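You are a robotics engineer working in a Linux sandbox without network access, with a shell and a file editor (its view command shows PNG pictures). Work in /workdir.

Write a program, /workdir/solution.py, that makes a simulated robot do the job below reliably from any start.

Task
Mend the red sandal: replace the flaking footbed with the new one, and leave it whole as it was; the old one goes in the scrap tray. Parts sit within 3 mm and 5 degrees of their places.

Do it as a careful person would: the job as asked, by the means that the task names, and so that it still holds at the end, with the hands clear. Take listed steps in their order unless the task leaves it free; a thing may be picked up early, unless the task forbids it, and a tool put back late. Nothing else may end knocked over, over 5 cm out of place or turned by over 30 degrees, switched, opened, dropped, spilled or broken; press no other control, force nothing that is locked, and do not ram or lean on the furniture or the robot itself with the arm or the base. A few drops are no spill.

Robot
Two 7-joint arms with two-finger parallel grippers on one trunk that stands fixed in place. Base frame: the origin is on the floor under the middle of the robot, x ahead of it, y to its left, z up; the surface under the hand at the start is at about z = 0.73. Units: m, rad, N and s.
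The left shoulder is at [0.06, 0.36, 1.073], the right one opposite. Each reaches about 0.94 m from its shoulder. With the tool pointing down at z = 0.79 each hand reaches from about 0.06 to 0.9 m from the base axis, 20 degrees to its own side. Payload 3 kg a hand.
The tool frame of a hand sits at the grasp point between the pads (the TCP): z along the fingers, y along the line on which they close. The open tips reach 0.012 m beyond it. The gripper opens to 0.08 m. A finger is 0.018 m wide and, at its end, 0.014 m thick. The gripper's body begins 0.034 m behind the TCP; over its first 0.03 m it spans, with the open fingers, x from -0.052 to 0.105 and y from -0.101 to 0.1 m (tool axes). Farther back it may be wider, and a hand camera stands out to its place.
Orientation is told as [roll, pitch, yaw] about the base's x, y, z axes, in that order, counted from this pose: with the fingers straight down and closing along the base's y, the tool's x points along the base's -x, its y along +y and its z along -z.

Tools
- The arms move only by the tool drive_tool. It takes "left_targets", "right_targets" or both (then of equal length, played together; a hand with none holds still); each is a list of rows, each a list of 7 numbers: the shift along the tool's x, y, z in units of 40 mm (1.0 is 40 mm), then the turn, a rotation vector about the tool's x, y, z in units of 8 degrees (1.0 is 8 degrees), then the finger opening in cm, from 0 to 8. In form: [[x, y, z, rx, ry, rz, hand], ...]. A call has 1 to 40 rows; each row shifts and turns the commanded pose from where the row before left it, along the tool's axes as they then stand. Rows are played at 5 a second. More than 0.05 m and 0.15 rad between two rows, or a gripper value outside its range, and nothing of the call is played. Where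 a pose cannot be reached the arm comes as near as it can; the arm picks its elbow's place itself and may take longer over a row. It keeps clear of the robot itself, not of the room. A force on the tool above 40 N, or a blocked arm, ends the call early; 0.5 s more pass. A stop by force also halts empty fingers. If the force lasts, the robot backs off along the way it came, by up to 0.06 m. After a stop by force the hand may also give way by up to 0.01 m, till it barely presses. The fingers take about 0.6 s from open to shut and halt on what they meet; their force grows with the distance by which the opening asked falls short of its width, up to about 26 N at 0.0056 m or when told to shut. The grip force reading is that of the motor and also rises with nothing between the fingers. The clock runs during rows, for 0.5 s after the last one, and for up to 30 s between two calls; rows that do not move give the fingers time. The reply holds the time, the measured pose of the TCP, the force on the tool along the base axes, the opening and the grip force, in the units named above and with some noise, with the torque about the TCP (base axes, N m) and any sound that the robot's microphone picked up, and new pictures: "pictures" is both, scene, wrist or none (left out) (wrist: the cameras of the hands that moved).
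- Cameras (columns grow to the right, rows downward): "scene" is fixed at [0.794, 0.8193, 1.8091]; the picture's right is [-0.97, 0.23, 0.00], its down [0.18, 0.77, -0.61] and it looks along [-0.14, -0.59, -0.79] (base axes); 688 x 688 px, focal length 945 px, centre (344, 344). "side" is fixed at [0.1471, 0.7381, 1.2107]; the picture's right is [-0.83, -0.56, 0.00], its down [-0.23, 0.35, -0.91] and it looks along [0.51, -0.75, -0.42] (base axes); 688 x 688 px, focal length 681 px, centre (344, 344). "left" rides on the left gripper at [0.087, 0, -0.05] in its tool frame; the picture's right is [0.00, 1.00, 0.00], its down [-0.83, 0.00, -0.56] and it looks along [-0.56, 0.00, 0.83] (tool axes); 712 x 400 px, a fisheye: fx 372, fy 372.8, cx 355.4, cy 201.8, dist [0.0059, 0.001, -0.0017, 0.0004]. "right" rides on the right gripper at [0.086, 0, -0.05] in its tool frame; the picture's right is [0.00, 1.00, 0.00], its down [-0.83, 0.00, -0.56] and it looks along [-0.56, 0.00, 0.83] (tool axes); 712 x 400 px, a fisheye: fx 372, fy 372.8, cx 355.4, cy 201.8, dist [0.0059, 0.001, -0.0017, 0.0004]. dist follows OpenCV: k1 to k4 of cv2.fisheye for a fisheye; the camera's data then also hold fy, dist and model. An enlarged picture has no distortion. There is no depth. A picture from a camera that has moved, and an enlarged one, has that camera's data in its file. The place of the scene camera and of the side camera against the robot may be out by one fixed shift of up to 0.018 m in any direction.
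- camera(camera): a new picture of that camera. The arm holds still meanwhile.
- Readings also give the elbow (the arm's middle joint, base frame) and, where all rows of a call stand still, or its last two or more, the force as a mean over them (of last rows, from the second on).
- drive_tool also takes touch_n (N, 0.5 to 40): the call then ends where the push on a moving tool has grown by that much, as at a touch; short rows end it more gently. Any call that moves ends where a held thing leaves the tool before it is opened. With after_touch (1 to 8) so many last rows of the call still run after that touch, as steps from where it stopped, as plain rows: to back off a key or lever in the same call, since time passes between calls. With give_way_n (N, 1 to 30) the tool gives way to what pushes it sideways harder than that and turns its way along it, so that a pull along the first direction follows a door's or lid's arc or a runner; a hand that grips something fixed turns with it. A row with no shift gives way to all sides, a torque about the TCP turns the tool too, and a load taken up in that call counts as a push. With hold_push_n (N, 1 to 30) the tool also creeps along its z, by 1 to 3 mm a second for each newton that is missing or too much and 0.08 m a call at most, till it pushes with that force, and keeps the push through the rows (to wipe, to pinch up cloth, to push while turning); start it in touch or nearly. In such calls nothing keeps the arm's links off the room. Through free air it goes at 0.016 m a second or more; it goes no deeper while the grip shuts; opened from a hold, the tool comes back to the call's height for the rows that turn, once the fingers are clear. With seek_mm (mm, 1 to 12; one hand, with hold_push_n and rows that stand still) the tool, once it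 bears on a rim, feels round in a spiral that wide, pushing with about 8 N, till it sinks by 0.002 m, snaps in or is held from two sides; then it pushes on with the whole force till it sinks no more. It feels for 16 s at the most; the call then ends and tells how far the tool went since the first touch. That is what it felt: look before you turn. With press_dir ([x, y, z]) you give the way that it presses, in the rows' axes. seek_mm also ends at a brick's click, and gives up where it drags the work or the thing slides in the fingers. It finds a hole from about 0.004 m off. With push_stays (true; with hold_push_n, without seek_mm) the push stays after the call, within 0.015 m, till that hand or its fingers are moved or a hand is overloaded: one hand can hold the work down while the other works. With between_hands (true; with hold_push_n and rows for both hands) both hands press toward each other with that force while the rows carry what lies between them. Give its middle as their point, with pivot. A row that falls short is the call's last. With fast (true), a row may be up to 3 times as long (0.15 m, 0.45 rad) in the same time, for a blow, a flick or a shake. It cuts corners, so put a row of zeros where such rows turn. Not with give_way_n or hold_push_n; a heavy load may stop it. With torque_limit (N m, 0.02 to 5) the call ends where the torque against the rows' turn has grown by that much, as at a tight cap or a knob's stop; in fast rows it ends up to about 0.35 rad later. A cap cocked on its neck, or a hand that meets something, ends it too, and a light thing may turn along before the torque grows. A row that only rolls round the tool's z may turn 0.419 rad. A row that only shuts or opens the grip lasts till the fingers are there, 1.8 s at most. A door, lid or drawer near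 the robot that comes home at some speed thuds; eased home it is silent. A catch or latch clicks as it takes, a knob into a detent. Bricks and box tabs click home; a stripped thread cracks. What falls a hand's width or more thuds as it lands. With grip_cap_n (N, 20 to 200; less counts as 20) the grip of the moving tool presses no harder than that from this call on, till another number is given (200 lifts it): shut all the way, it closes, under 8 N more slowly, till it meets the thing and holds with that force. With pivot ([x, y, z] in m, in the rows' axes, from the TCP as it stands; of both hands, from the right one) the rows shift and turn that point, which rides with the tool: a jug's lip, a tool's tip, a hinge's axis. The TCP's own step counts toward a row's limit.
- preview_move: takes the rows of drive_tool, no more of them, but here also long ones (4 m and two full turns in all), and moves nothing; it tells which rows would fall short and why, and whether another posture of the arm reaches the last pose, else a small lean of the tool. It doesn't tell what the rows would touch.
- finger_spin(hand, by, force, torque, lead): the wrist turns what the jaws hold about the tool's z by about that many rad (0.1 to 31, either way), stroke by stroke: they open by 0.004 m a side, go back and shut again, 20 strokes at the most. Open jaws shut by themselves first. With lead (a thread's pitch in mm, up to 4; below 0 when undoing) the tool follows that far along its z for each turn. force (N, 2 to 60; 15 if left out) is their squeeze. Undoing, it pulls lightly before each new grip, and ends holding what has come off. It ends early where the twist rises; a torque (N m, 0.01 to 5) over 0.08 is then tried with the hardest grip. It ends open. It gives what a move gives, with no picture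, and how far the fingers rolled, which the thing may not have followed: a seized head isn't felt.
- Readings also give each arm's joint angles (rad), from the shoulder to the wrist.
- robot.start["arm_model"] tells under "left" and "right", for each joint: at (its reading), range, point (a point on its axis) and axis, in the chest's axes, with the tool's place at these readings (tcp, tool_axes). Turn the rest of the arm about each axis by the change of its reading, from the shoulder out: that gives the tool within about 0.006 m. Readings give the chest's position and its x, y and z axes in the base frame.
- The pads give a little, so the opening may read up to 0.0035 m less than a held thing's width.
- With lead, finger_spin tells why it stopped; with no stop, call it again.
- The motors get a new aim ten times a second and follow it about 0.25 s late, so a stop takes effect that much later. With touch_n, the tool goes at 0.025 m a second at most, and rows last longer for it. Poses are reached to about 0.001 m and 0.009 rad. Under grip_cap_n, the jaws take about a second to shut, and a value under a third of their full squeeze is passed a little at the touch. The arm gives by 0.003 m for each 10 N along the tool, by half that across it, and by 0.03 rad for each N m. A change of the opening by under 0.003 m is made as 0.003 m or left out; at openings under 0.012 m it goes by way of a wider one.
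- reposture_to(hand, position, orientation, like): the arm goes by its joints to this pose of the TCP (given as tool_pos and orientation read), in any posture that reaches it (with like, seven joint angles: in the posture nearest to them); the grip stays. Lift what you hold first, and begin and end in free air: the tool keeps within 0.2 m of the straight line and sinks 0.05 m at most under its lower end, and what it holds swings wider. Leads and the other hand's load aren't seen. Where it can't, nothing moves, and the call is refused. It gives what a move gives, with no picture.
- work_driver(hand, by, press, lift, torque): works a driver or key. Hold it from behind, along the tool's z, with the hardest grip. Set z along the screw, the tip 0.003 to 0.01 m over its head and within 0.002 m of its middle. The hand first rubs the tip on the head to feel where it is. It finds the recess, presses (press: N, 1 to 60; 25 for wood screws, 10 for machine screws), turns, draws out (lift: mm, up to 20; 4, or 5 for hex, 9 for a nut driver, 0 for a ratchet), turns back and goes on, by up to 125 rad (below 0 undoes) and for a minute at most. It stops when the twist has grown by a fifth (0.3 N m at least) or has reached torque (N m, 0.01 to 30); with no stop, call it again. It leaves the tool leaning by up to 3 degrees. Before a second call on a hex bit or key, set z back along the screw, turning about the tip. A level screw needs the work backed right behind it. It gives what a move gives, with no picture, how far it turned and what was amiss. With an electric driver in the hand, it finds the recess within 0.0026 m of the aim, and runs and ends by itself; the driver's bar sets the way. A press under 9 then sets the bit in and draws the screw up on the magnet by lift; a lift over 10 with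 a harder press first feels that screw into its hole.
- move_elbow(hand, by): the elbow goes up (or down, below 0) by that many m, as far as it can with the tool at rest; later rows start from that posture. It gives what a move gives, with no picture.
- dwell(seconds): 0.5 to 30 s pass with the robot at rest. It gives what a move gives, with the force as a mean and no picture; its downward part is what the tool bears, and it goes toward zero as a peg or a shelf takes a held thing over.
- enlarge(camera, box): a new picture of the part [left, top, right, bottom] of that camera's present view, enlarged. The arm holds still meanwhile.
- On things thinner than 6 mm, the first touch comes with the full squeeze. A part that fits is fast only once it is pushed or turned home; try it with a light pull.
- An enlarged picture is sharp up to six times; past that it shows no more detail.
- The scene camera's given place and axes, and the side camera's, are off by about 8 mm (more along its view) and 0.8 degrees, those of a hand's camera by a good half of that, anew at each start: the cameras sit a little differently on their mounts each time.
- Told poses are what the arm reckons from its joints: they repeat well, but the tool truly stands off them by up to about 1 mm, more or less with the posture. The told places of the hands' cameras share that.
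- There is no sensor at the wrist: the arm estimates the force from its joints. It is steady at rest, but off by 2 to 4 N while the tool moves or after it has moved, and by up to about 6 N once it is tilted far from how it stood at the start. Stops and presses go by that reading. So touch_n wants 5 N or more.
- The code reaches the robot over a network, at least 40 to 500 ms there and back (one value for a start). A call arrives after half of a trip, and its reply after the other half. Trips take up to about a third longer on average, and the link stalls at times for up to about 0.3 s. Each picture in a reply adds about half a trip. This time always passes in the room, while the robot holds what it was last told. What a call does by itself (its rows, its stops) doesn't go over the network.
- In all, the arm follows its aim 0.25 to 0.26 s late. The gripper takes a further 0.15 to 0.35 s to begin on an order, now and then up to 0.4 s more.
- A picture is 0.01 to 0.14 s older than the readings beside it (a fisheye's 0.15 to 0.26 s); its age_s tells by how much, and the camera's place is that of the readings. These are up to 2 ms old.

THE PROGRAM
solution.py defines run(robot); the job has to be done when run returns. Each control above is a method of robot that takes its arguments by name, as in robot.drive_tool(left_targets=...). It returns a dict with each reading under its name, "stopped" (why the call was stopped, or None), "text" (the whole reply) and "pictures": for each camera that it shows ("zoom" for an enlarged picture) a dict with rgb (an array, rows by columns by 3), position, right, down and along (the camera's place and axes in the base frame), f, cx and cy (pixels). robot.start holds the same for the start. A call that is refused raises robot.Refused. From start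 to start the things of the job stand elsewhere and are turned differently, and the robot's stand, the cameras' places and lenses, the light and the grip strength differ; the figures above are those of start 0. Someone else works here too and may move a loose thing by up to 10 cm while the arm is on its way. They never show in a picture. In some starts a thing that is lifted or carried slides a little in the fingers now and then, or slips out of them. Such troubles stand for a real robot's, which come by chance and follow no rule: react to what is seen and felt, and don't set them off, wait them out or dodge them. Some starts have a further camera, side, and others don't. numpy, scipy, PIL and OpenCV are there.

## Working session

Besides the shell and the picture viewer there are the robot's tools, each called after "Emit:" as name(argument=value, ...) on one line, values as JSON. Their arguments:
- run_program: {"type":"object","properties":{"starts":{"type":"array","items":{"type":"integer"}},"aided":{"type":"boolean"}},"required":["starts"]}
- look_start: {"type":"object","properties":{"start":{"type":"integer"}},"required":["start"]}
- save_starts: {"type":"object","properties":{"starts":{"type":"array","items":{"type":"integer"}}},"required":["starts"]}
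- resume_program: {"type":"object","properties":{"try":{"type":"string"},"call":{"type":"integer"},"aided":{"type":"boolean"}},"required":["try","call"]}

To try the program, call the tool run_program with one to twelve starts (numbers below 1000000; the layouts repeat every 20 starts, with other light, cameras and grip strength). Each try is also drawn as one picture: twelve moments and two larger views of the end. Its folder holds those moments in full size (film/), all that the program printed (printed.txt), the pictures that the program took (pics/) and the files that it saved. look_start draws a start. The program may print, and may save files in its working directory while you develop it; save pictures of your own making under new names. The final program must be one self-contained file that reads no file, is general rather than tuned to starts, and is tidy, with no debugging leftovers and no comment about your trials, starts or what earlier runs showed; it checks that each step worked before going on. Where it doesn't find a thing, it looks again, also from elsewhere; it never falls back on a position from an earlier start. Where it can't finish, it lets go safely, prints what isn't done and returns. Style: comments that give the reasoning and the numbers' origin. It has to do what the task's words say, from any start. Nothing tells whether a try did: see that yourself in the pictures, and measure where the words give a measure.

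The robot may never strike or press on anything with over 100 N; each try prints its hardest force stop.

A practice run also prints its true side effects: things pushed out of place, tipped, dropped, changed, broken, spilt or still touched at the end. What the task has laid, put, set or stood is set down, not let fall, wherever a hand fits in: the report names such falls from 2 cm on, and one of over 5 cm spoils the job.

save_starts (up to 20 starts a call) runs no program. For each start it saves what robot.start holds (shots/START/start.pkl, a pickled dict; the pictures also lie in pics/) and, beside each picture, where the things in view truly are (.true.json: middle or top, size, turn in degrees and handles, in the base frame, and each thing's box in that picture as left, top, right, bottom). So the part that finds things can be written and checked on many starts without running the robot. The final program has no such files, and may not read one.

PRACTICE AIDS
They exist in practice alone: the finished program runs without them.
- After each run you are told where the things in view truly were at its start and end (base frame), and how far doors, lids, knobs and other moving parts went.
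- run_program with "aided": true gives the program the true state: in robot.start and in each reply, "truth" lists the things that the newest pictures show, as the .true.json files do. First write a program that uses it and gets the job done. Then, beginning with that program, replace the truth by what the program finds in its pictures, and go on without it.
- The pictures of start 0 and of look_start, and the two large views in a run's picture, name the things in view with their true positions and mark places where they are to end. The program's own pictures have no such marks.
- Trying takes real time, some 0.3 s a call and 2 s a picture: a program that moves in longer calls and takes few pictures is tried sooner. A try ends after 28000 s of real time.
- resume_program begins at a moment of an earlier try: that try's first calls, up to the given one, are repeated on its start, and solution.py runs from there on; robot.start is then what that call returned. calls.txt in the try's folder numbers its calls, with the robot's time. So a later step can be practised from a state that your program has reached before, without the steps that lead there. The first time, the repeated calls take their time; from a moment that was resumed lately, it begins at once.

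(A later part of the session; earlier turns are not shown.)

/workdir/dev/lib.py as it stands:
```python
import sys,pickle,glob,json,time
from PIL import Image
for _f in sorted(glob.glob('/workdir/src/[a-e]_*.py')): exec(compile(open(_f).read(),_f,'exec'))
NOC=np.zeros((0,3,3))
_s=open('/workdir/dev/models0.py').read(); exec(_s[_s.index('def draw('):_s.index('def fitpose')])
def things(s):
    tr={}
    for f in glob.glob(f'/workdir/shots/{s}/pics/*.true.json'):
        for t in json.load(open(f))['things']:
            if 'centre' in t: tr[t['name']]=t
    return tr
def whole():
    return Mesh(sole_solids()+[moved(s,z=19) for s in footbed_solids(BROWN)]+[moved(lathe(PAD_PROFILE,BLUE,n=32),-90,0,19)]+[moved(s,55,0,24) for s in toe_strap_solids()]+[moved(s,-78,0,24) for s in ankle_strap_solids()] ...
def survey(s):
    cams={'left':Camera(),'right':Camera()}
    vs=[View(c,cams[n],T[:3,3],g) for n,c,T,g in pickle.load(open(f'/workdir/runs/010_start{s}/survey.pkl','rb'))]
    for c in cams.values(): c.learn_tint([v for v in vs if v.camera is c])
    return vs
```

```bash
cd /workdir; cat src/c_view.py
```

```text
# ---------------------------------------------------------------------------------------------
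# Pictures
# ---------------------------------------------------------------------------------------------

# A hand's camera in the tool frame as described (x right, y down, z along the view).
MOUNT = shift(0.0865, 0, -0.05) @ turn(z=90 * DEG) @ turn(x=-34.24 * DEG)
# How much white counts for a paint at an edge: gloss bleaches leather and brass, and the old
# footbed has white flakes.
BLEACHED = {RED: 0.5, BRASS: 0.3, BROWN: 1.0}


def ramp(value, low, high):
    return np.clip((value - low) / (high - low), 0, 1)


def pick_up(image, uv, outside=None):
    """Values of an image at a 2-D array of pixel places."""
    uv = uv.astype(np.float32)
    border = cv2.BORDER_REPLICATE if outside is None else cv2.BORDER_CONSTANT
    return cv2.remap(image, uv[..., 0], uv[..., 1], cv2.INTER_LINEAR, borderMode=border,
                     borderValue=outside or 0)


class Camera:
    """What is learnt about one camera: how it really sits on its mount, and its colour cast."""

    def __init__(self):
        self.mount = MOUNT
        self.tint = None

    def learn_tint(self, views):
        """Most of the table's middle is bare, so the table's hue is the commonest one there."""
        middle = np.mgrid[0.42:0.74:0.003, -0.45:0.45:0.003, TABLE_HEIGHT:1].transpose(1, 2, 3, 0)[:, :, 0]
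        hues = np.vstack([pick_up(view.hues()[..., :2], view.project(middle))[view.shows(view.project(middle))]
                          for view in views])
        count, a, b = np.histogram2d(*hues.T, 70, [[-0.7, 0.1], [-0.6, 0.2]])
        i, j = np.unravel_index(cv2.GaussianBlur(count, (0, 0), 2).argmax(), count.shape)
        self.tint = np.float32([a[i:i + 2].mean(), b[j:j + 2].mean()])


class View:
    """One picture of a hand's camera, with the place and the opening of that hand.

    The camera is placed from the tool's reading, since moves are made in that frame and the
    picture's own place stands off it by a millimetre or two; its axes are told more finely."""

    def __init__(self, picture, camera, tool_place, gap):
        self.lens, self.camera, self.gap = picture, camera, gap
        self.rgb = picture['rgb'].astype(np.float32)
        axes = np.c_[picture['right'], picture['down'], picture['along']] @ MOUNT[:3, :3].T
        self.tool = shift(*tool_place) @ turn(*Rotation.from_matrix(axes).as_rotvec())
        self._colours = None

    @property
    def pose(self):
        return self.tool @ self.camera.mount

    def pixels(self, points):
        """Pixel places of points in the camera's frame."""
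        lens = self.lens
        x, y, z = points[..., 0], points[..., 1], points[..., 2]
        if lens.get('model') == 'fisheye':
            radius = np.maximum(np.hypot(x, y), 1e-9)
            theta = np.arctan2(radius, z)
            scale = theta * np.polyval(list(lens['dist'])[::-1] + [1], theta ** 2) / radius
        else:
            scale = 1 / np.maximum(z, 1e-6)
        return np.stack([lens['cx'] + lens['f'] * x * scale,
                         lens['cy'] + lens.get('fy', lens['f']) * y * scale], -1)

    def project(self, points):
        return self.pixels(apply(inv(self.pose), points))

    def shows(self, uv, margin=3):
        size = np.array(self.rgb.shape[1::-1])
        return ((uv > margin) & (uv < size - 1 - margin)).all(-1)

    def unblocked(self):
        """An image that is 0 where the hand's own fingers are in the way and 1 elsewhere."""
        mask = np.ones(self.rgb.shape[:2], np.float32)
        for T in fingers(self.gap):
            for vertices, _, _ in FINGER.solids:
                uv = self.project(apply(self.tool @ T, vertices * MM))
                cv2.fillConvexPoly(mask, cv2.convexHull(uv.clip(-5000, 5000).astype(np.int32)), 0)
        return cv2.erode(mask, np.ones((7, 7)))

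    def hues(self):
        """Redness and blueness as log ratios to green, and the logs of the brightest and dimmest channel."""
        log = np.log(cv2.GaussianBlur(self.rgb, (0, 0), 0.8) + 8)
        return np.dstack([log[..., 0] - log[..., 1], log[..., 2] - log[..., 1], log.max(-1), log.min(-1)])

    def colour(self, paint):
        """How well each pixel suits a paint, from 0 to 1; ANY is whatever is not table.
        Hues are counted from the table's, which takes out the light and the camera's cast."""
        if self._colours is None:
            a, b, light, dim = self.hues().transpose(2, 0, 1)
            a, b = a - self.camera.tint[0], b - self.camera.tint[1]
            burnt = ramp(dim, np.log(215), np.log(245))
            thing = np.maximum.reduce([ramp(a, 0.10, 0.20), ramp(b, 0.20, 0.35), ramp(-b, 0.25, 0.45), burnt])
            pale = thing * ramp(a, 0.75, 0.5) * ramp(a, -0.15, 0) * ramp(b, -0.55, -0.35)
            white = pale * ramp(light, np.log(110), np.log(170))
            self._colours = {
                ANY: thing,
                TABLE: (1 - thing) * ramp(light, np.log(45), np.log(60)),
                RED: ramp(a, 0.35, 0.7) * ramp(b, -0.25, -0.05),
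                CREAM: white,
                BROWN: ramp(a, 0.15, 0.3) * ramp(a, 1.0, 0.7) * ramp(b, 0.05, -0.1),
                BLUE: ramp(b, 0.25, 0.45) * ramp(a, 0.1, -0.1),
                BRASS: ramp(-b, 0.3, 0.6) * ramp(a, 1.2, 0.9),
                GREY: pale * ramp(b, -0.02, 0.08),
                DARK: ramp(light, np.log(150), np.log(100)),
                WHITE: ramp(light, np.log(70), np.log(120)) * ramp(a, 0.75, 0.5)}
        return self._colours[paint].astype(np.float32)


# ---------------------------------------------------------------------------------------------
# Fitting a mesh to the edges in pictures
# ---------------------------------------------------------------------------------------------

class Probes:
    """Short lines across the visible outlines and paint borders of a mesh in one view,
    and the picture's edges along each of them: their offsets (m) and strengths (0 to 1)."""

    def __init__(self, view, mesh, seen, covers, most=600):
        """seen is the mesh's pose in the camera's frame; covers are triangles in front of it."""
        eye = inv(seen)[:3, 3]
        front = ((eye - mesh.middles) * mesh.normals).sum(1)[mesh.sides] > 0
        index = np.flatnonzero((front[:, 0] != front[:, 1]) | (front[:, 0] & mesh.painted))
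        index = index[view.shows(view.pixels(apply(seen, mesh.points[index])))]
        index = index[::len(index) // (2 * most) + 1]
        own = apply(seen, mesh.vertices)[mesh.faces]
        index = index[~hidden(apply(seen, mesh.points[index]), np.concatenate([own, covers]))]
        face = np.where(front[index, 0], mesh.sides[index, 0], mesh.sides[index, 1])
        self.view, self.index, self.points = view, index, mesh.points[index]
        self.paint, self.outline = mesh.paint[face], ~front[index].all(1)
        self.uv = view.pixels(apply(seen, self.points))
        along = view.pixels(apply(seen, self.points + 0.1 * MM * mesh.tangents[index])) - self.uv
        self.along = unit(along)
        self.metres = np.linalg.norm(self.points - eye, axis=1) / view.lens['f']
        self.weight = mesh.lengths[index] * np.minimum(np.linalg.norm(along, axis=1) * self.metres / (0.1 * MM), 1)
        across = self.along[:, ::-1] * [1, -1]
        inward = view.pixels(apply(seen, self.points + 0.02 * (mesh.middles[face] - self.points))) - self.uv
        self.across = across * np.where((across * inward).sum(1) > 0, -1, 1)[:, None]

    def offsets(self, seen):
        """How far another pose moves each point across its line."""
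        return ((self.view.pixels(apply(seen, self.points)) - self.uv) * self.across).sum(1) * self.metres

    def read(self, reach, keep=8):
        """An edge is strong if it has contrast (4 grey levels a pixel is half strength, several
        times the grain) and if the paint that belongs there lies just inside it but not outside."""
        if len(self.uv) == 0:
            return np.zeros((0, keep)), np.zeros((0, keep))
        half = int(np.clip(reach / np.median(self.metres), 5, 70)) + 3
        line = self.uv[:, None] + np.arange(-half, half + 1)[:, None] * self.across[:, None]
        profile = sum(pick_up(self.view.rgb, line + k * self.along[:, None]) for k in (-1.5, 0, 1.5)) / 3
        slope = np.linalg.norm(gaussian_filter1d(profile, 0.9, axis=1, order=1, mode='nearest'), axis=2)
        before, here, after = slope[:, :-2], slope[:, 1:-1], slope[:, 2:]
        place = np.arange(1 - half, half) + 0.5 * (before - after) / np.minimum(before - 2 * here + after, -1e-6)
        suits = np.zeros_like(here)
        for paint in np.unique(self.paint):
            rows = self.paint == paint
            painted = np.maximum(pick_up(self.view.colour(paint), line[rows]),
                                 BLEACHED.get(paint, 0) * pick_up(self.view.colour(CREAM), line[rows]))
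            inside, outside = (np.roll(painted, k, axis=1)[:, 1:-1] for k in (2, -2))
            suits[rows] = (0.3 + 0.7 * inside) * (1 - 0.6 * outside * self.outline[rows, None])
        strength = (here > before) * (here >= after) * here ** 2 / (here ** 2 + 16) * suits
        best = np.argsort(-strength, axis=1)[:, :keep]
        return (np.take_along_axis(place, best, 1) * self.metres[:, None], np.take_along_axis(strength, best, 1))


def align(sightings, spread, rounds=3, guesses=1500):
    """Find the parameters that lay meshes on their edges in pictures.

    A sighting is (view, mesh, seen, covers), where seen(parameters) is the mesh's pose in the
    camera's frame. spread is how far each parameter may be from zero (one standard deviation).
    Returns the parameters and the support: the share of the outline that lies on an edge."""
    spread = np.asarray(spread, float)
    n = len(spread)
    x, support = np.zeros(n), 0.0
    random = np.random.default_rng(0)
    for count in range(rounds):
        probes = [Probes(view, mesh, seen(x * spread), covers) for view, mesh, seen, covers in sightings]
        if sum(len(p.uv) for p in probes) < 12:
            return x * spread, 0.0
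        slopes = np.vstack([np.stack([p.offsets(s[2]((x + 0.01 * e) * spread)) / 0.01 for e in np.eye(n)], 1)
                            for p, s in zip(probes, sightings)])
        swing = np.sqrt((slopes ** 2).sum(1).mean()) * 0.35 ** count
        places, strengths = map(np.vstack, zip(*[p.read(2.5 * swing + MM) for p in probes]))
        weight = np.concatenate([p.weight for p in probes])
        # Edges are good to 0.7 pixel, the meshes to 0.25 mm.
        blur = np.hypot(0.7 * np.concatenate([p.metres for p in probes]), 0.25 * MM)

        def matches(d, width, rows=slice(None)):
            miss = places[rows, :, None] - (slopes[rows] @ d.T)[:, None]
            return strengths[rows, :, None] * np.exp(-0.5 * (miss / width[rows, None, None]) ** 2)

        # Random tries first, so that a stitch or a shadow nearby does not catch the outline.
        d, width = np.zeros(n), swing
        few = slice(None, None, len(weight) // 250 + 1)
        for scatter in (1.0, 0.4, 0.15) if count == 0 else ():
            tries = d + scatter * random.normal(size=(guesses, n)) * (np.arange(guesses) > 0)[:, None]
            width = 0.3 * scatter * swing
            score = weight[few] @ matches(tries, np.hypot(blur, width), few).max(1) / weight[few].sum()
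            d = tries[np.argmax(score - 0.002 * (tries ** 2).sum(1))]
        # Then least squares on soft matches that tighten; 4 mm of outline count as one reading.
        for width in min(width, 0.5 * swing) * np.r_[0.7 ** np.arange(6), 0, 0, 0]:
            wide = np.hypot(blur, width)
            share = matches(d[None], 1.5 * wide)[..., 0]
            total = share.sum(1)
            trust = weight / (4 * MM) * total / (total + 0.2) / wide ** 2
            aim = (share * places).sum(1) / np.maximum(total, 1e-9)
            d = np.linalg.solve((slopes.T * trust) @ slopes + np.eye(n), slopes.T @ (trust * aim) - x)
        x = x + d
        support = weight @ matches(d[None], 1.5 * blur).max(1)[:, 0] / weight.sum()
    return x * spread, support


def fingers(gap):
    """The two fingers' poses in the tool frame."""
    return [shift(y=gap / 2), shift(y=-gap / 2) @ turn(z=np.pi)]


def triangles_in(view, shapes):
    """The triangles of the hand's own fingers and of (mesh, pose) pairs, in the camera's frame."""
    shapes = list(shapes) + [(FINGER, view.tool @ T) for T in fingers(view.gap)]
    return np.concatenate([apply(inv(view.pose) @ T, mesh.vertices)[mesh.faces] for mesh, T in shapes])


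def fit(mesh, pose, views, spread, frame=None, others=()):
    """Correct a pose by the pictures. The spread (three shifts, three turns) counts in the given
    frame, by default in the base's axes about the mesh's origin. Returns the pose and its support."""
    frame = shift(*pose[:3, 3]) if frame is None else frame
    local = inv(frame) @ pose

    def sighting(view):
        into = inv(view.pose) @ frame
        return view, mesh, lambda d: into @ step(d) @ local, triangles_in(view, others)

    d, support = align([sighting(view) for view in views], spread)
    return frame @ step(d) @ local, support


def fit_tightest(mesh, pose, views, spreads, frame=None, others=()):
    """Fit with ever wider spreads. More freedom always gains a little support, up to a tenth,
    so a wider fit is believed only if the tighter one has less than 85 % of its support."""
    best = pose, 0.0
    for spread in spreads:
        wider = fit(mesh, pose, views, spread, frame, others)
        best = wider if best[1] < 0.85 * wider[1] else best
    return best


def calibrate(views, mesh=None, pose=None):
    """Find how the cameras sit on their mounts (up to 8 mm and a degree off). The fingers pin
    down the camera's place; a mesh seen from several sides adds its axes, and gets its own pose."""
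    cameras = list({id(view.camera): view.camera for view in views}.values())
    rough = [4 * MM] * 3 + [0.5 * DEG] * 3
    fine = [1 * MM] * 3 + [0.5 * DEG] * 3
    spread = (rough if mesh is None else fine) * len(cameras) + [1.5 * MM] * 3 + [0.1 * DEG] * 2 + [1 * DEG]
    sightings = []
    for view in views:
        k = 6 * cameras.index(view.camera)

        def eye(d, k=k, mount=view.camera.mount):
            # Turning about the tool's point leaves the fingers where they are in the picture.
            return inv(step(d[k:k + 6]) @ mount)

        for T in fingers(view.gap):
            sightings.append((view, FINGER, lambda d, eye=eye, T=T: eye(d) @ T, np.zeros((0, 3, 3))))
        if mesh is not None:
            sightings.append((view, mesh, lambda d, eye=eye, T=inv(view.tool) @ pose: eye(d) @ T @ step(d[-6:]),
                              triangles_in(view, [])))
    d, _ = align(sightings, spread, rounds=4)
    for k, camera in enumerate(cameras):
        camera.mount = step(d[6 * k:6 * k + 6]) @ camera.mount
    return None if mesh is None else pose @ step(d[-6:])


def candidates(mesh, views, rest, yaws, places, most):
    """The poses, out of all yaws of a resting pose at all places, whose colours suit the pictures
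    best: the skin that faces up shows its paint, no skin shows table, and beside it is table.
    Each view that shows a point votes for or against; one that does not abstains."""
    skin = apply(rest, mesh.skin)
    sky = shift(z=-5)
    paints = mesh.paint[mesh.skin_faces]
    bare = ~hidden(apply(sky, skin), apply(sky @ rest, mesh.vertices)[mesh.faces]) & (paints != BLANK)
    top, paints = skin[bare][:60], paints[bare][:60]
    gap = np.clip(mesh.radius / 8, 3 * MM, 12 * MM)
    beside = (skin[:300, None, :2] + circle(0, 0, 1.3 * gap, 6)).reshape(-1, 2)
    beside = beside[cKDTree(skin[:, :2]).query(beside)[0] > gap]
    beside = level(beside[::len(beside) // 40 + 1], skin[:, 2].min())
    points = np.vstack([top, skin[:30], beside])
    paints = np.r_[paints, np.full(30 + len(beside), ANY)]
    weights = np.r_[np.full(len(top), 0.6 / len(top)), np.full(30, 0.4 / 30), np.full(len(beside), -0.7 / len(beside))]
    scores = np.zeros((len(yaws), len(places)))
    for view in views:
        into, mask = inv(view.pose), view.unblocked()
        votes = {paint: cv2.GaussianBlur((view.colour(paint) - 0.5) * mask, (0, 0), 1.5) for paint in np.unique(paints)}
        shown = np.flatnonzero(view.shows(view.project(places), margin=-0.15 * mask.shape[1]))
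        for first in range(0, len(shown), 5000):
            some = shown[first:first + 5000]
            origins = apply(into, places[some]).astype(np.float32)
            for i, yaw in enumerate(yaws):
                offsets = (points @ (into @ turn(z=yaw))[:3, :3].T).astype(np.float32)
                uv = view.pixels(offsets[:, None] + origins)
                for paint, image in votes.items():
                    scores[i, some] += weights[paints == paint] @ pick_up(image, uv[paints == paint], outside=0)
    found = []
    for _ in range(most):
        i, j = np.unravel_index(scores.argmax(), scores.shape)
        found.append((scores[i, j], shift(*places[j]) @ turn(z=yaws[i]) @ rest))
        near = np.linalg.norm(places - places[j], axis=1) < 0.3 * mesh.radius + 5 * MM
        scores[np.ix_(abs(wrap(yaws - yaws[i])) < 25 * DEG, near)] = -np.inf
    return found
```

```bash
cd /workdir; cat src/d_hand.py src/e_scene.py
```

```text
# ---------------------------------------------------------------------------------------------
# The hands
# ---------------------------------------------------------------------------------------------

DOWN = turn(y=np.pi)
FINGERTIP = 12 * MM


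class Setback(Exception):
    """A step did not go as planned."""


def pointing(yaw, tilt=0.0):
    """The tool's axes with the fingers down. At yaw 0 they close along y and the camera is on
    the robot's side; a positive tilt leans the hand over towards its camera."""
    return turn(z=yaw) @ turn(y=-tilt) @ DOWN


def aimed(point, yaw, elevation, reach):
    """The tool pose from which its camera looks down at a point."""
    axes = pointing(yaw, np.arcsin(MOUNT[2, 2]) - elevation)
    return shift(*point) @ axes @ shift(*-apply(MOUNT, [0, 0, reach]))


def raised(T, height):
    return shift(z=height) @ T


def hand_boxes(opening):
    """The room that a hand takes up, as (low corner, high corner) in the tool frame, from the
    gripper's description and from pictures of it. All but the fingers get 4 mm to spare."""
    g = opening / MM / 2
    finger = np.array([[(-9, g, -6), (9, g + 14, 12)],
                       [(-9, g + 8, -20), (9, g + 26, -6)],
                       [(-10, g + 14, -34), (10, g + 36, -20)]])
    body = [(-20, -101, -110), (20, 101, -34)]
    side_box = [(-52, -16, -82), (-20, 16, -46)]
    camera = [(20, -13, -100), (109, 13, -49)]
    wrist = [(-55, -55, -300), (55, 55, -105)]
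    rest = np.array([body, side_box, camera, wrist]) + [[-4], [4]]
    return np.concatenate([finger, np.sort(finger * [1, -1, 1], axis=1), rest]) * MM


def corners(boxes):
    return np.concatenate([boxes[:, np.array(k), [0, 1, 2]] for k in np.ndindex(2, 2, 2)])


def clearance(boxes, pose, points):
    """The least distance between boxes at a pose and a cloud of points."""
    local = apply(inv(pose), points)
    near = ((local > boxes.min((0, 1)) - 0.05) & (local < boxes.max((0, 1)) + 0.05)).all(1)
    local = local[near, None]
    outside = np.maximum(np.maximum(boxes[:, 0] - local, local - boxes[:, 1]), 0)
    return np.sqrt((outside ** 2).sum(2).min(initial=0.05 ** 2))


class Hand:
    """One arm with its gripper and camera. Both hands share the latest readings."""

    def __init__(self, robot, readings, name):
        self.robot, self.readings, self.name = robot, readings, name
        self.side = 1 if name == 'left' else -1
        self.camera = Camera()
        self.opening = 80 * MM
        # The wrist turns about 155 degrees either way from this yaw.
        self.easy_yaw = -self.side * 60 * DEG
        # The part in the fingers, and its pose in the tool frame.
        self.load, self.hold = None, None
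        self.sounds = ''

    @property
    def pose(self):
        axes = Rotation.from_euler('xyz', self.readings[self.name + '_orientation'])
        return shift(*self.readings[self.name + '_tool_pos']) @ turn(*axes.as_rotvec()) @ DOWN

    @property
    def gap(self):
        return self.readings[self.name + '_finger_gap']

    @property
    def bearing(self):
        """The upward force on the tool."""
        return self.readings[self.name + '_ft_force'][2]

    def note(self, reply):
        self.readings.update(reply)
        self.sounds += ''.join(line for line in reply['text'].splitlines() if line.startswith('heard'))

    def angles(self, T):
        """Roll, pitch and yaw, the yaw counted within the wrist's range."""
        roll, pitch, yaw = Rotation.from_matrix((T @ DOWN)[:3, :3]).as_euler('xyz')
        return np.array([roll, pitch, wrap(yaw, self.easy_yaw)])

    def path(self, A, B, stride=45 * MM):
        """Poses on the straight way from A to B, within a row's limits of each other."""
        a, b = self.angles(A), self.angles(B)
        n = int(max(distance(A, B) / stride, abs(b - a).sum() / 0.14)) + 1
        return [shift(*(A + k * (B - A))[:3, 3]) @ turn(*Rotation.from_euler('xyz', a + k * (b - a)).as_rotvec()) @ DOWN
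                for k in np.arange(1, n + 1) / n]

    def rows(self, poses):
        steps = [inv(A) @ B for A, B in zip([self.pose] + poses, poses)]
        return [[*(T[:3, 3] / (40 * MM)).tolist(),
                 *(Rotation.from_matrix(T[:3, :3]).as_rotvec() / (8 * DEG)).tolist(),
                 float(self.opening * 100)] for T in steps]

    def drive(self, poses, **options):
        """Go through the poses and come to rest. Returns whether something stopped the hand."""
        rows = self.rows(poses + poses[-1:])
        for first in range(0, len(rows), 40):
            self.note(self.robot.drive_tool(**{self.name + '_targets': rows[first:first + 40]}, **options))
            if self.readings['stopped']:
                return True
        return False

    def follow(self, poses):
        """Drive through free air. The arm lands within a few mm, so more than 10 mm is a miss."""
        if self.drive(poses):
            raise Setback(f'the {self.name} hand was stopped ({self.readings["stopped"]})')
        if distance(self.pose, poses[-1]) > 10 * MM or angle(self.pose, poses[-1]) > 4 * DEG:
            raise Setback(f'the {self.name} hand fell short')

    def move(self, *goals, stride=45 * MM):
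        """Go straight from goal to goal. The arm lags 0.25 s, so it waits two rows at a corner."""
        poses = []
        for A, B in zip((self.pose,) + goals, goals):
            if distance(A, B) + angle(A, B) > 1e-6:
                poses += poses[-1:] * 2 + self.path(A, B, stride)
        self.follow(poses or [self.pose])

    def settle(self, goal, within):
        """Take out what the joints' friction leaves over from a move; turns count at 80 mm."""
        for _ in range(3):
            if max(distance(self.pose, goal), 0.08 * angle(self.pose, goal)) > within:
                self.move(goal)

    def creep(self, goal, slow=6 * MM):
        """Go on to a pose unless something is touched; returns whether something was. A stop
        comes 0.25 s late, so the last stretch goes in rows of 1.5 mm."""
        share = 1 - min(slow / max(distance(self.pose, goal), 1e-9), 1)
        near = goal.copy()
        near[:3, 3] = (self.pose + share * (goal - self.pose))[:3, 3]
        return self.drive(self.path(self.pose, near, 4 * MM) + self.path(near, goal, 1.5 * MM), touch_n=7)

    def press(self, force, depth, until=None):
        """Push straight down in steps of 1.2 mm (4 N at the most, as the arm gives) until the
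        force has grown by that much or a sound is heard. Returns how far the force has grown."""
        idle = self.bearing
        for _ in range(round(depth / (1.2 * MM))):
            stopped = self.drive([raised(self.pose, -1.2 * MM)])
            if stopped or self.bearing - idle >= force or (until and until in self.sounds):
                break
        return self.bearing - idle

    def set_fingers(self, opening):
        self.opening = opening
        self.note(self.robot.drive_tool(**{self.name + '_targets': self.rows([self.pose])}))

    def swing_elbow(self, roll=0.0):
        """Set the upper arm's roll with the tool at rest. At 0 the elbow is at its highest, at
        0.5 rad some 6 cm further out. Left to itself it drifts outwards, where a wall may be."""
        model = self.robot.start['arm_model'][self.name]
        joints = np.array(self.readings[self.name + '_joint angles'])
        T, twists = np.eye(4), []
        for turned, axis, point in zip(joints - model['at'], np.array(model['axis']), np.array(model['point'])):
            twists.append(np.r_[T[:3, :3] @ axis, np.cross(apply(T, point), T[:3, :3] @ axis)])
            T = T @ shift(*point) @ turn(*axis * turned) @ shift(*-point)
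        # Seven joints have one motion that leaves the tool alone. Up to 0.8 rad of it at a
        # time keep the tool within 15 mm of its place on the way.
        idle = np.linalg.svd(np.transpose(twists))[2][-1]
        like = joints + idle * np.clip((roll - joints[2]) / idle[2], -0.8, 0.8)
        low, high = np.transpose(model['range'])
        if abs(roll - joints[2]) > 0.2 and ((like > low + 0.1) & (like < high - 0.1)).all():
            with suppress(self.robot.Refused):
                self.note(self.robot.reposture_to(hand=self.name, position=self.readings[self.name + '_tool_pos'],
                                                  orientation=self.readings[self.name + '_orientation'], like=like.tolist()))

    def can_reach(self, poses):
        """Whether the arm gets through the poses, in this order, from where it is."""
        if any(abs(self.angles(T)[2] - self.easy_yaw) > 150 * DEG for T in poses):
            return False
        # A row turns the shorter way round, so long turns are cut up to keep the wrist's way.
        stages = [T for A, B in zip([self.pose] + poses, poses) for T in self.path(A, B, 1.0)[::-8][::-1]]
        return 'every row is in reach' in self.robot.preview_move(**{self.name + '_targets': self.rows(stages)})['text']

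    def look(self, mesh=None, pose=None):
        """Take a picture, and an enlarged one as well of a small mesh at that pose."""
        picture = self.robot.camera(camera=self.name)['pictures'][self.name]
        views = [View(picture, self.camera, self.pose[:3, 3], self.gap)]
        if mesh is not None and mesh.radius < 30 * MM:
            centre = apply(pose, mesh.centre)
            half = min(picture['f'] * (mesh.radius + 15 * MM) / np.linalg.norm(centre - views[0].pose[:3, 3]), 190)
            u, v = np.clip(views[0].project(centre), half, np.array(picture['rgb'].shape[1::-1]) - half)
            reply = self.robot.enlarge(camera=self.name, box=[int(u - half), int(v - half), int(u + half), int(v + half)])
            views.append(View(reply['pictures']['zoom'], self.camera, self.pose[:3, 3], self.gap))
        return views
# ---------------------------------------------------------------------------------------------
# What is where
# ---------------------------------------------------------------------------------------------

def grips(contact, yaws, tilts, depths):
    """Tool poses in a part's frame, best first. The pads bear on the contact (mm), and the
    fingertips reach beyond it by one of the depths (mm)."""
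    return [shift(*np.array(contact) * MM) @ pointing(yaw * DEG, tilt * DEG) @ shift(z=depth * MM - FINGERTIP)
            for tilt in tilts for depth in depths for yaw in yaws]


class Thing:
    """A shape and its pose. A part has also a seat on the sole, grips, its width in them (mm),
    and the angles about its y axis at which it may lie if it topples."""

    def __init__(self, name, mesh, symmetry=1, seat=None, grips=(), width=0, falls=()):
        self.name, self.mesh, self.symmetry = name, mesh, symmetry
        self.seat, self.grips, self.width = seat, grips, width * MM
        self.rests = [np.eye(4)] + [mesh.toppled(fall * DEG) for fall in falls]
        # 8 mm of room beside each pad cover the errors of sight and of the arm many times.
        self.opening = min(self.width + 16 * MM, 80 * MM)
        self.pose, self.lost = None, False

    @property
    def centre(self):
        return apply(self.pose, self.mesh.centre)

    @property
    def round(self):
        return self.symmetry > 2


class Scene:
    """The things of the job, which of them sit on the sole, and what else is on the table."""

    def __init__(self):
        def seat(x, y, z, yaw=0):
            return shift(x * MM, y * MM, z * MM) @ turn(z=yaw * DEG)

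        all_round = sorted(range(-150, 181, 30), key=abs)
        # Sole and stand are cut away under a footbed's waist, so the fingers can reach below it
        # there. The shallow grip is for a footbed that lies flat on the table.
        waist = grips((-22, -3.5, 2.5), (0, 180), (0, 15), (9, 1.5))
        self.old, self.new = (Thing(name, Mesh(footbed_solids(paint), 2), 1, seat(0, 0, SOLE_TOP), waist, 61)
                              for name, paint in (('the old footbed', BROWN), ('the new footbed', CREAM)))
        self.pad = Thing('the heel pad', Mesh([lathe(PAD_PROFILE, BLUE, n=32)], 1.5, creases=True), 12,
                         seat(-90, 0, SOLE_TOP), grips((0, 0, 9), all_round, (0, 20), (2.5,)), 34, (90, 180))
        self.toe = Thing('the toe strap', Mesh(toe_strap_solids(), 1.5), 2,
                         seat(55, 0, FOOTBED_TOP), grips((0, 0, 39), (90, -90), (0, 20, -20), (10,)), 37.5, (84,))
        self.ankle = Thing('the ankle strap', Mesh(ankle_strap_solids(), 1.5), 1,
                           seat(-78, 0, FOOTBED_TOP), grips((-4, 0, 58), (0, 180), (0, 20, -20), (6,)), 64.5, (80, -90))
        # A cap's first grip leans outwards, since the straps stand 10 to 15 mm from it.
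        cap = Mesh([lathe(CAP_PROFILE, BRASS)], 1, creases=True)
        self.caps = [Thing(f'the {"left" if y > 0 else "right"} {"front" if x > 0 else "rear"} cap', cap, 12,
                           seat(x, y, TAB_TOP, -90 * np.sign(y)), grips((0, 0, 6), all_round, (18, 0), (1.5,)), 13, (90, 180))
                     for x, y in POSTS]
        self.sandal = Thing('the sandal', None, grips=[self.toe.seat @ grip for grip in self.toe.grips[:2]], width=37.5)
        self.tray = Thing('the scrap tray', Mesh(tray_solids(), 4), 2)
        self.parts = [self.old, self.new, self.pad, self.toe, self.ankle] + self.caps
        self.seated = [part for part in self.parts if part is not self.new]
        self._assemblies = {}
        self.sandal.mesh = self.assembly()
        self.height = TABLE_HEIGHT
        # The new footbed's first pose. The stand under it stays there and is no wider.
        self.stand = None
        self.taken, self.fixtures = np.zeros((0, 2)), np.zeros((0, 3))

    def assembly(self, *without):
        """The sole with the parts that sit on it, as one mesh."""
        parts = tuple(part for part in self.parts if part in self.seated and part not in without)
        if parts not in self._assemblies:
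            solids = [moved(solid, *part.seat[:3, 3] / MM) for part in parts for solid in part.mesh.solids]
            self._assemblies[parts] = Mesh(sole_solids() + solids, 2)
        return self._assemblies[parts]

    def put(self, thing, pose):
        """Note where a thing is; the sandal takes its parts along."""
        thing.pose = pose
        if thing is self.sandal:
            for part in self.seated:
                part.pose = pose @ part.seat

    def set_seated(self, part, seated):
        self.seated = [other for other in self.seated if other is not part] + [part] * seated
        self.sandal.mesh = self.assembly()
        self.put(self.sandal, self.sandal.pose)

    def misfit(self, part):
        """How far a part is from its seat: a distance and an angle."""
        seat = self.sandal.pose @ part.seat
        return distance(part.pose, seat), lean(inv(seat) @ part.pose) if part.round else angle(part.pose, seat)

    def sits_right(self, part):
        """The task allows 3 mm and 5 degrees; 1 mm and 2 degrees of that go to the measurement."""
        off, turned = self.misfit(part)
        return off < 2 * MM and turned < 3 * DEG

    def is_fast(self, part):
        """Whether a part is a cap so far down on its post that it may have clicked."""
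        return part in self.caps and self.misfit(part)[0] < 4 * MM

    def is_scrapped(self):
        """Whether the old footbed lies flat, all of it inside the tray's rim and below it."""
        points = apply(inv(self.tray.pose) @ self.old.pose, self.old.mesh.vertices)
        return (abs(points) < np.array([147, 90, 25]) * MM).all()

    def shapes(self, *without):
        """Mesh and pose of everything known, less some things."""
        shapes = [(thing.mesh, thing.pose) for thing in self.parts + [self.tray] if thing not in self.seated + list(without)]
        if self.sandal not in without:
            shapes.append((self.assembly(*without), self.sandal.pose))
        return [(mesh, pose) for mesh, pose in shapes if pose is not None]

    def cloud(self, without=None):
        """Points on everything that a hand could hit, less one thing."""
        stand = [] if self.stand is None else [(self.new.mesh, raised(self.stand, -5 * MM))]
        return np.vstack([self.fixtures] + [apply(pose, mesh.cloud) for mesh, pose in self.shapes(without) + stand])

    def room(self, without=None):
        """A function that gives, for points, how far the bare table reaches around each."""
        tree = cKDTree(np.vstack([self.taken, self.cloud(without)[:, :2]]))
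        return lambda points: tree.query(points[..., :2], distance_upper_bound=0.1)[0].clip(0, 0.1)

    def map_table(self, views):
        """Mark where no view shows bare table and no known thing lies. Beyond the table's near
        edge that is a wall or the leaflet, whose face rises 2.75 to 1 up to 0.265 m."""
        cell = 5 * MM
        x, y = np.meshgrid(np.arange(0.15, 1.15, cell), np.arange(-0.8, 0.8, cell), indexing='ij')
        cells = np.stack([x, y, np.full_like(x, self.height)], -1)
        self.fixtures = np.zeros((0, 3))
        bare = cKDTree(self.cloud()[:, :2]).query(cells[..., :2], distance_upper_bound=0.1)[0] < 10 * MM
        for view in views:
            bare |= pick_up(view.colour(TABLE) * view.unblocked(), view.project(cells), outside=0) > 0.6
        # Joints and scuffs in the planks are narrower than 25 mm, and so are green specks elsewhere.
        for operation in (cv2.MORPH_CLOSE, cv2.MORPH_OPEN):
            bare = cv2.morphologyEx(bare.astype(np.uint8), operation, np.ones((5, 5))) > 0
        self.taken = cells[~bare][:, :2]
        edge = np.percentile(x[bare.argmax(0), 0][abs(y[0]) < 0.35], 90)
        tops = np.minimum(3 * (x - np.maximum.accumulate(np.where(bare, x, -1), axis=0)), 0.275)
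        rim = ~bare & (x > edge + 0.02) & (cv2.dilate(bare.astype(np.uint8), np.ones((41, 41))) > 0)
        rim[1::2] = rim[:, 1::2] = False
        self.fixtures = np.vstack([(cells + (tops - drop)[..., None] * UP)[rim & (tops > drop)]
                                   for drop in np.arange(0, 0.275, 0.035)])
```

```bash
cd /workdir; cat dev/spy.py dev/build.sh dev/ed.py dev/show.py; ls dev
```

```text
# ======== development only ========
import pickle, os, time as _time, sys as _sys
_S = dict(n=0, truth=[], log=open('spy.txt', 'w'), job=None, calls=0, t0=_time.time(), last={})
def _log(*a):
    print('[%d %.0fs]' % (_S['calls'], _S['job'].left.readings['clock'] if _S['job'] else 0), *a, file=_S['log'], flush=True)
class _Robot:
    def __init__(s, r): s.r = r; s.start = r.start; s.Refused = r.Refused; s.note(r.start)
    def note(s, rep):
        tr = [t for t in rep.get('truth') or [] if 'centre' in t]
        if tr: _S['truth'] = tr
        if 'right_elbow' in rep: _S['elb'] = [min(_S.get('elb', [0, 0])[0], rep['right_elbow'][1]), max(_S.get('elb', [0, 0])[1], rep['left_elbow'][1])]
        for t in tr:
            if t['name'] in ('scrap tray', 'leaflet', 'red sandal sole'):
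                o = _S['last'].get(t['name']); _S['last'][t['name']] = t['centre']
                if o and np.linalg.norm(np.subtract(o, t['centre'])) > (0.0015 if t['name'] != 'red sandal sole' else 0.006): _log('   ## moved', t['name'], o, t['centre'])
    def __getattr__(s, k):
        def f(**kw):
            t = _time.time(); rep = getattr(s.r, k)(**kw); q = _S.setdefault('T', {}).setdefault(k, [0, 0]); q[0] += 1; q[1] += _time.time() - t; _S['calls'] += 1; s.note(rep)
            if k == 'drive_tool':
                ex = [l[:260] for l in rep['text'].split('\n') if not l.startswith(('left_', 'right_', 'chest', 'clock', 'stops so', 'left joints', 'right joints'))]
                if ex: _log('   ', ex)
            if k == 'reposture_to': _log('    reposture', kw['hand'], rep[kw['hand'] + '_joint angles'][2], rep[kw['hand'] + '_elbow'], rep['stopped'] or '')
            if rep.get('right_elbow', [0, 0])[1] < -0.385 and k == 'drive_tool': _log('    ELBOW', rep['right_elbow'], rep['right_tool_pos'], rep['right_joint angles'][2])
            if k == 'preview_move' and 'every row' not in rep['text']: _log('    preview:', rep['text'][:150].replace('\n', ' '))
            return rep
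        return f
_NAMES = {'the sandal': 'red sandal sole', 'the scrap tray': 'scrap tray', 'the old footbed': 'flaking footbed', 'the new footbed': 'new footbed', 'the heel pad': 'heel pad', 'the toe strap': 'toe strap', 'the ankle strap': 'ankle strap'}
def _name(mesh):
    sc = _S['job'].scene
    for t in sc.parts + [sc.tray]:
        if t.mesh is mesh: return _NAMES.get(t.name, 'brass cap')
    return 'red sandal sole'
_CEN = {'red sandal sole': 17, 'scrap tray': 15, 'flaking footbed': 2.5, 'new footbed': 2.5, 'heel pad': 7.5, 'toe strap': 20.5, 'ankle strap': 32, 'brass cap': 6}
def _err(name, T):
    c = apply(T, [0, 0, _CEN[name] * MM]); ts = [t for t in _S['truth'] if t['name'] == name]
    if not ts: return 'no truth'
    t = min(ts, key=lambda t: np.linalg.norm(c - t['centre']))
    return 'err %s yaw %.0f/%.0f tilt %.0f/%.0f' % (np.round((c - t['centre']) * 1000, 1), heading(T) / DEG, t['yaw'], lean(T) / DEG, t['tilt'])
_fit = fit
def fit(mesh, pose, views, spread, frame=None, others=(), **kw):
    T, sup = _fit(mesh, pose, views, spread, frame, others, **kw); name = _name(mesh); _S['n'] += 1
    d = inv(frame if frame is not None else shift(*pose[:3, 3]))
    rv = Rotation.from_matrix((d @ T @ inv(pose) @ inv(d))[:3, :3]).as_rotvec() / DEG
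    by = _sys._getframe(1); by = by.f_back if by.f_code.co_name == 'fit_tightest' else by; by = by.f_back if by.f_code.co_name.startswith('<') else by; by = by.f_code.co_name
    _log('  fit %d %s %s sup %.2f moved %s %s %s' % (_S['n'], by, name, sup, np.round(((d @ T)[:3, 3] - (d @ pose)[:3, 3]) * 1000, 1), np.round(rv, 1), _err(name, T)))
    ids = []
    for v in views:
        if not hasattr(v, 'id'):
            v.id = _S['v'] = _S.get('v', 0) + 1
            pickle.dump(dict(lens=v.lens, place=v.tool[:3, 3], gap=v.gap, truth=_S['truth']), open('view%d.pkl' % v.id, 'wb'))
        ids.append((v.id, v.camera.mount, v.camera.tint))
    sc = _S['job'].scene
    def key(m):
        for i, t in enumerate(sc.parts + [sc.tray]):
            if t.mesh is m: return i
        for parts, a in sc._assemblies.items():
            if a is m: return tuple(sc.parts.index(p) for p in parts)
    pickle.dump(dict(mesh=key(mesh), pose=pose, views=ids, spread=spread, frame=frame, others=[(key(m), P) for m, P in others], T=T, sup=sup, name=name, by=by), open('fit%d.pkl' % _S['n'], 'wb'))
    return T, sup
_cal = calibrate
def calibrate(views, mesh=None, pose=None):
    r = _cal(views, mesh, pose)
    _log('  calibrate %d views' % len(views), _err('red sandal sole', r) if mesh else '', [np.round((c.mount - MOUNT)[:3, 3] * 1000, 1) for c in {v.camera for v in views}])
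    return r
def _wrap(cls, k, post=None):
    f = getattr(cls, k)
    def g(self, *a, **kw):
        d = [getattr(x, 'name', None) for x in a]
        if cls is Job: _log(k, [x for x in d if x], 'real %.0f' % (_time.time() - _S['t0']))
        try: r = f(self, *a, **kw)
        except Setback as e:
            _log('  !!', k, e); _log('     gaps', [round(h.gap * 1000, 1) for h in _S['job'].hands], [np.round(h.pose[:3, 3], 3) for h in _S['job'].hands]); raise
        if post: post(self, a, r)
        return r
    setattr(cls, k, g)
for _k in ('get_bearings', 'set_aside', 'scrap', 'put_on', 'slide', 'recover', 'find', 'unload', 'stand_up'):
    if hasattr(Job, _k): _wrap(Job, _k)
_wrap(Hand, 'press', lambda h, a, r: _log('  press', h.name, 'F %.1f' % r, np.round(h.pose[:3, 3], 4)))
_wrap(Hand, 'creep', lambda h, a, r: _log('  creep', h.name, 'stopped' if r else '', 'at', np.round(h.pose[:3, 3], 3), np.round(h.angles(h.pose) / DEG), 'off', np.round((h.pose - a[0])[:3, 3] * 1000, 1), 'F %.1f' % h.bearing))
_wrap(Hand, 'set_fingers', lambda h, a, r: a[0] or _log('  shut', h.name, 'gap %.1f' % (h.gap * 1000), 'gf', h.readings[h.name + '_gripper_force']))
_wrap(Hand, 'settle', lambda h, a, r: a[1] < 0.0005 and _log('  settle off', np.round((h.pose - a[0])[:3, 3] * 1000, 1), '%.2f deg' % (angle(h.pose, a[0]) / DEG)))
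_det = Job.detect
def _d(self, thing, *a, **kw):
    T, sup = _det(self, thing, *a, **kw); _log('  DETECT', thing.name, 'sup %.2f' % sup, np.round(T[:3, 3], 3), _err(_name(thing.mesh), T)); return T, sup
Job.detect = _d
_isc = Job.is_clear
def _c(self, pose, cloud, opening, margin=1.5 * MM):
    if margin == 0: _log('  clearance %.1f' % (1000 * clearance(hand_boxes(opening), pose, cloud)))
    return _isc(self, pose, cloud, opening, margin)
Job.is_clear = _c
_init = Job.__init__
def _i(self, robot): _init(self, robot); _S['job'] = self
Job.__init__ = _i
_run = run
def run(robot):
    r = _Robot(robot); _run(r)
    for c in ('scene', 'left', 'right'): r.camera(camera=c)
    _log('end real %.0f cpu %.0f' % (_time.time() - _S['t0'], _time.process_time()), {k: (v[0], round(v[1])) for k, v in _S['T'].items()}, 'elbows', _S['elb'])
#!/bin/bash
cd /workdir
python3 - "$@" <<'P'
import glob,sys
s='\n\n'.join(open(f).read().rstrip('\n')+'\n' for f in sorted(glob.glob('src/[a-z]_*.py')))
for f in sys.argv[1:]: s+=open('dev/'+f+'.py').read()
open('solution.py','w').write(s); compile(s,'solution.py','exec')
P
def sub(f,a,b):
    s=open('/workdir/src/'+f).read(); assert s.count(a)==1,(f,a,s.count(a)); open('/workdir/src/'+f,'w').write(s.replace(a,b))
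def between(f,a,b,new):
    s=open('/workdir/src/'+f).read(); assert s.count(a)==1,(f,a,s.count(a)); i=s.index(a); j=s.index(b,i+1); open('/workdir/src/'+f,'w').write(s[:i]+new+s[j:])
exec(open('/workdir/dev/lib.py').read())
_SC=Scene()
def meshof(k):
    if isinstance(k,tuple):
        _SC.seated=[_SC.parts[i] for i in k]; return _SC.assembly()
    return (_SC.parts+[_SC.tray])[k].mesh
def loadfit(run,n):
    d='/workdir/runs/'+run; f=pickle.load(open(f'{d}/fit{n}.pkl','rb')); vs=[]
    for i,mount,tint in f['views']:
        v=pickle.load(open(f'{d}/view{i}.pkl','rb')); c=Camera(); c.mount=mount; c.tint=tint
        vs.append(View(v['lens'],c,v['place'],v['gap'])); vs[-1].truth=v['truth']
    f['views']=vs; f['mesh']=meshof(f['mesh']); f['others']=[(meshof(k),T) for k,T in f['others']]
    return f
def picture(f,T=None,k=-1):
    v=f['views'][k]; T=f['T'] if T is None else T; sc=1.0 if v.rgb.shape[0]>500 else 2
    im=cv2.resize(v.rgb.astype(np.uint8),None,fx=sc,fy=sc,interpolation=cv2.INTER_CUBIC)
    p=Probes(v,f['mesh'],inv(v.pose)@T,triangles_in(v,f['others']),most=3000)
    if len(p.uv):
        pl,stn=p.read(0.001); ok=(stn*np.exp(-0.5*(pl/(1.5*np.hypot(0.7*p.metres,0.00025))[:,None])**2)).max(1)
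        for (a,b),q in zip(p.uv,ok): cv2.circle(im,(int(((a+.5)*sc-.5)*16),int(((b+.5)*sc-.5)*16)),24,(0,255,255) if q>0.3 else (255,0,255),-1,cv2.LINE_AA,4)
    cv2.putText(im,'%s %.2f'%(f['by'],f['sup']),(5,25),0,0.9,(255,255,0),2)
    return cv2.resize(im,(int(im.shape[1]*450/im.shape[0]),450),interpolation=cv2.INTER_AREA)
def rows(ims,W=1700):
    out=[];cur=[]
    for im in ims+[None]:
        if im is None or sum(i.shape[1] for i in cur)+im.shape[1]>W:
            r=np.hstack(cur); out.append(r); cur=[]
        cur.append(im)
    w=max(r.shape[1] for r in out)
    Image.fromarray(np.vstack([np.pad(r,((0,0),(0,w-r.shape[1]),(0,0))) for r in out])).save('/tmp/m.png')
if __name__=='__main__':
    ims=[]; run=None
    for a in sys.argv[1:]:
        if '_start' in a: run=a; continue
        n,*k=a.split(':'); ims.append(picture(loadfit(run,int(n)),k=int(k[0]) if k else -1))
    rows(ims)
arm.py
base.py
build.sh
cal0.py
cal0L.npy
e1.py
e2.py
e3.py
e4.py
e5.py
e6.py
e7.py
e8.py
ed.py
fb_outline.npy
geo.py
lib.py
meas1.py
mock.py
models0.py
mont.py
nfpose.npy
sf.py
show.py
spy.py
stat0.py
stat1.py
t_find.py
vm.py
x1.py
```

```bash
cd /workdir/runs; for s in 34 38; do echo "== $s"; grep -n -B12 -A6 '!!' 018_start$s/spy.txt | cut -c1-220 | head -50; done; echo; grep -h clearance 018_start3[3-9]/spy.txt | awk '{print $NF}' | paste -sd' '
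```

```text
== 34
132-[243 404s]   creep left  at [ 0.479 -0.001  0.754] [-1. -0. -1.] off [0.3 0.1 0.1] F 1.0
133-[246 407s]   fit 60 track red sandal sole sup 0.49 moved [-0.1 -0.4  0.1] [-0.1  0.1 -0.1] err [ 0.2 -0.2  0.4] yaw -1/-1 tilt 0/0
134-[246 407s]   fit 61 put_on new footbed sup 0.49 moved [ 0.1 -0.   0.1] [-0.1  0.1 -0. ] err [-0.7 -0.2  0.9] yaw -1/-1 tilt 0/0
135-[246 407s] put_on ['the heel pad'] real 622
136-[250 414s]     reposture right -0.003 [0.1702, -0.2632, 1.365] 
137-[252 415s]   fit 62 track heel pad sup 0.61 moved [0.2 0.1 0.1] [ 0. -0.  0.] err [-0.3  0.2  1.1] yaw -1/-12 tilt 0/0
138-[254 422s]   creep right  at [ 0.386 -0.075  0.75 ] [ 0. -0. 29.] off [-0.  -0.9  0.9] F 0.5
139-[256 425s]   shut right gap 32.7 gf 45.3
140-[260 429s]   fit 63 see_hold heel pad sup 0.35 moved [-0.3  0.9 -0. ] [-2.2  0.4 -0. ] err [-0.9  0.  -0.5] yaw -3/-11 tilt 3/4
141-[260 429s]   fit 64 see_hold heel pad sup 0.36 moved [ 0.1  0.9 -0.3] [-2.4  0.6 -0. ] err [-1.3 -0.1 -0.2] yaw -3/-11 tilt 3/4
142-[260 429s]   fit 65 track red sandal sole sup 0.49 moved [-0.6  0.6  0.1] [-0.1  0.1 -0.1] err [-0.4  0.5  0.4] yaw -1/-1 tilt 0/0
143-[260 429s]   clearance 0.0
144:[260 429s]   !! put_on the heel pad has slid too far in the fingers
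145-[260 429s]      gaps [77.5, 32.7] [array([0.57 , 0.341, 1.009]), array([0.41 , 0.004, 0.789])]
146-[260 429s] recover ['the heel pad'] real 642
147-[260 429s] unload ['right'] real 642
148-[264 433s]   fit 66 see_hold heel pad sup 0.42 moved [-0.1  0.3 -0.1] [-1.1 -0.3 -0. ] err [0.1 1.  0.4] yaw -3/-11 tilt 2/1
149-[264 433s]   fit 67 see_hold heel pad sup 0.43 moved [ 0.4  0.3 -0.4] [-1.1 -0.  -0. ] err [-0.3  0.8  0.8] yaw -3/-11 tilt 2/1
150-[265 436s]   creep right  at [ 0.385 -0.075  0.75 ] [-3. -0. 29.] off [ 0.6  0.2 -0.1] F -0.1
== 38
130-[245 483s]   creep left  at [ 0.479 -0.001  0.755] [-0. -1. -1.] off [-0.  -0.1  0.1] F -1.2
131-[248 487s]   fit 62 track red sandal sole sup 0.63 moved [-0.2 -0.1  0.4] [0.  0.1 0.3] err [-0.2  0.   0.6] yaw -1/-1 tilt 0/0
132-[248 487s]   fit 63 put_on new footbed sup 0.65 moved [-0.   0.   0.1] [0.1 0.  0.1] err [-0.2  0.   1.2] yaw -1/-1 tilt 0/0
133-[248 487s] put_on ['the heel pad'] real 713
134-[251 490s]     reposture left -0.009 [0.1479, 0.275, 1.3759] 
135-[253 492s]   fit 64 track heel pad sup 0.61 moved [-0.1  0.4 -0.2] [ 0. -0. -0.] err [-0.8  0.8  0.9] yaw -1/-5 tilt 0/0
136-[255 499s]   creep left  at [0.343 0.09  0.749] [ 0. -0. 29.] off [ 0.8 -1.   0.1] F -0.1
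137-[257 503s]   shut left gap 33.2 gf 28.6
138-[261 508s]   fit 65 see_hold heel pad sup 0.41 moved [0.4 0.7 0. ] [-2.1  0.3  0.1] err [0.5 0.3 0. ] yaw -2/-5 tilt 2/3
139-[261 508s]   fit 66 see_hold heel pad sup 0.41 moved [0.  0.7 0.3] [-2.1  0.1  0.1] err [ 0.7  0.4 -0.2] yaw -2/-5 tilt 2/3
140-[261 508s]   fit 67 track red sandal sole sup 0.61 moved [ 0.2  0.3 -0.2] [ 0.1  0.  -0. ] err [-0.   0.3  0.5] yaw -1/-1 tilt 0/0
141-[261 508s]   clearance 0.0
142:[261 508s]   !! put_on the heel pad has slid too far in the fingers
143-[261 508s]      gaps [33.2, 77.5] [array([0.411, 0.003, 0.79 ]), array([ 0.57 , -0.34 ,  1.009])]
144-[261 508s] recover ['the heel pad'] real 735
145-[261 508s] unload ['left'] real 735
146-[265 513s]   fit 68 see_hold heel pad sup 0.47 moved [-0.1  0.1  0. ] [-0.4 -0.2  0.1] err [-0.   0.3  0.1] yaw -2/-5 tilt 1/1
147-[265 513s]   fit 69 see_hold heel pad sup 0.47 moved [-0.3  0.1  0.2] [-0.4 -0.4  0.1] err [ 0.2  0.4 -0.1] yaw -2/-5 tilt 1/1
148-[266 517s]   creep left  at [0.34 0.09 0.75] [-3.  0. 29.] off [0.5 0.1 0.1] F -0.8

2.2 10.7 1.5 29.0 43.1 4.7 2.3 5.6 5.3 2.6 10.6 0.0 2.0 10.6 1.0 28.6 43.4 5.4 2.3 4.9 5.7 2.1 10.9 0.3 28.8 49.8 5.0 3.2 5.3 5.4 2.9 10.4 0.8 28.7 44.3 4.6 1.8 4.9 5.9 2.1 10.6 0.0 2.2 10.7 1.0 28.9 43.5 5.8 2.9 4.3 5.5
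```

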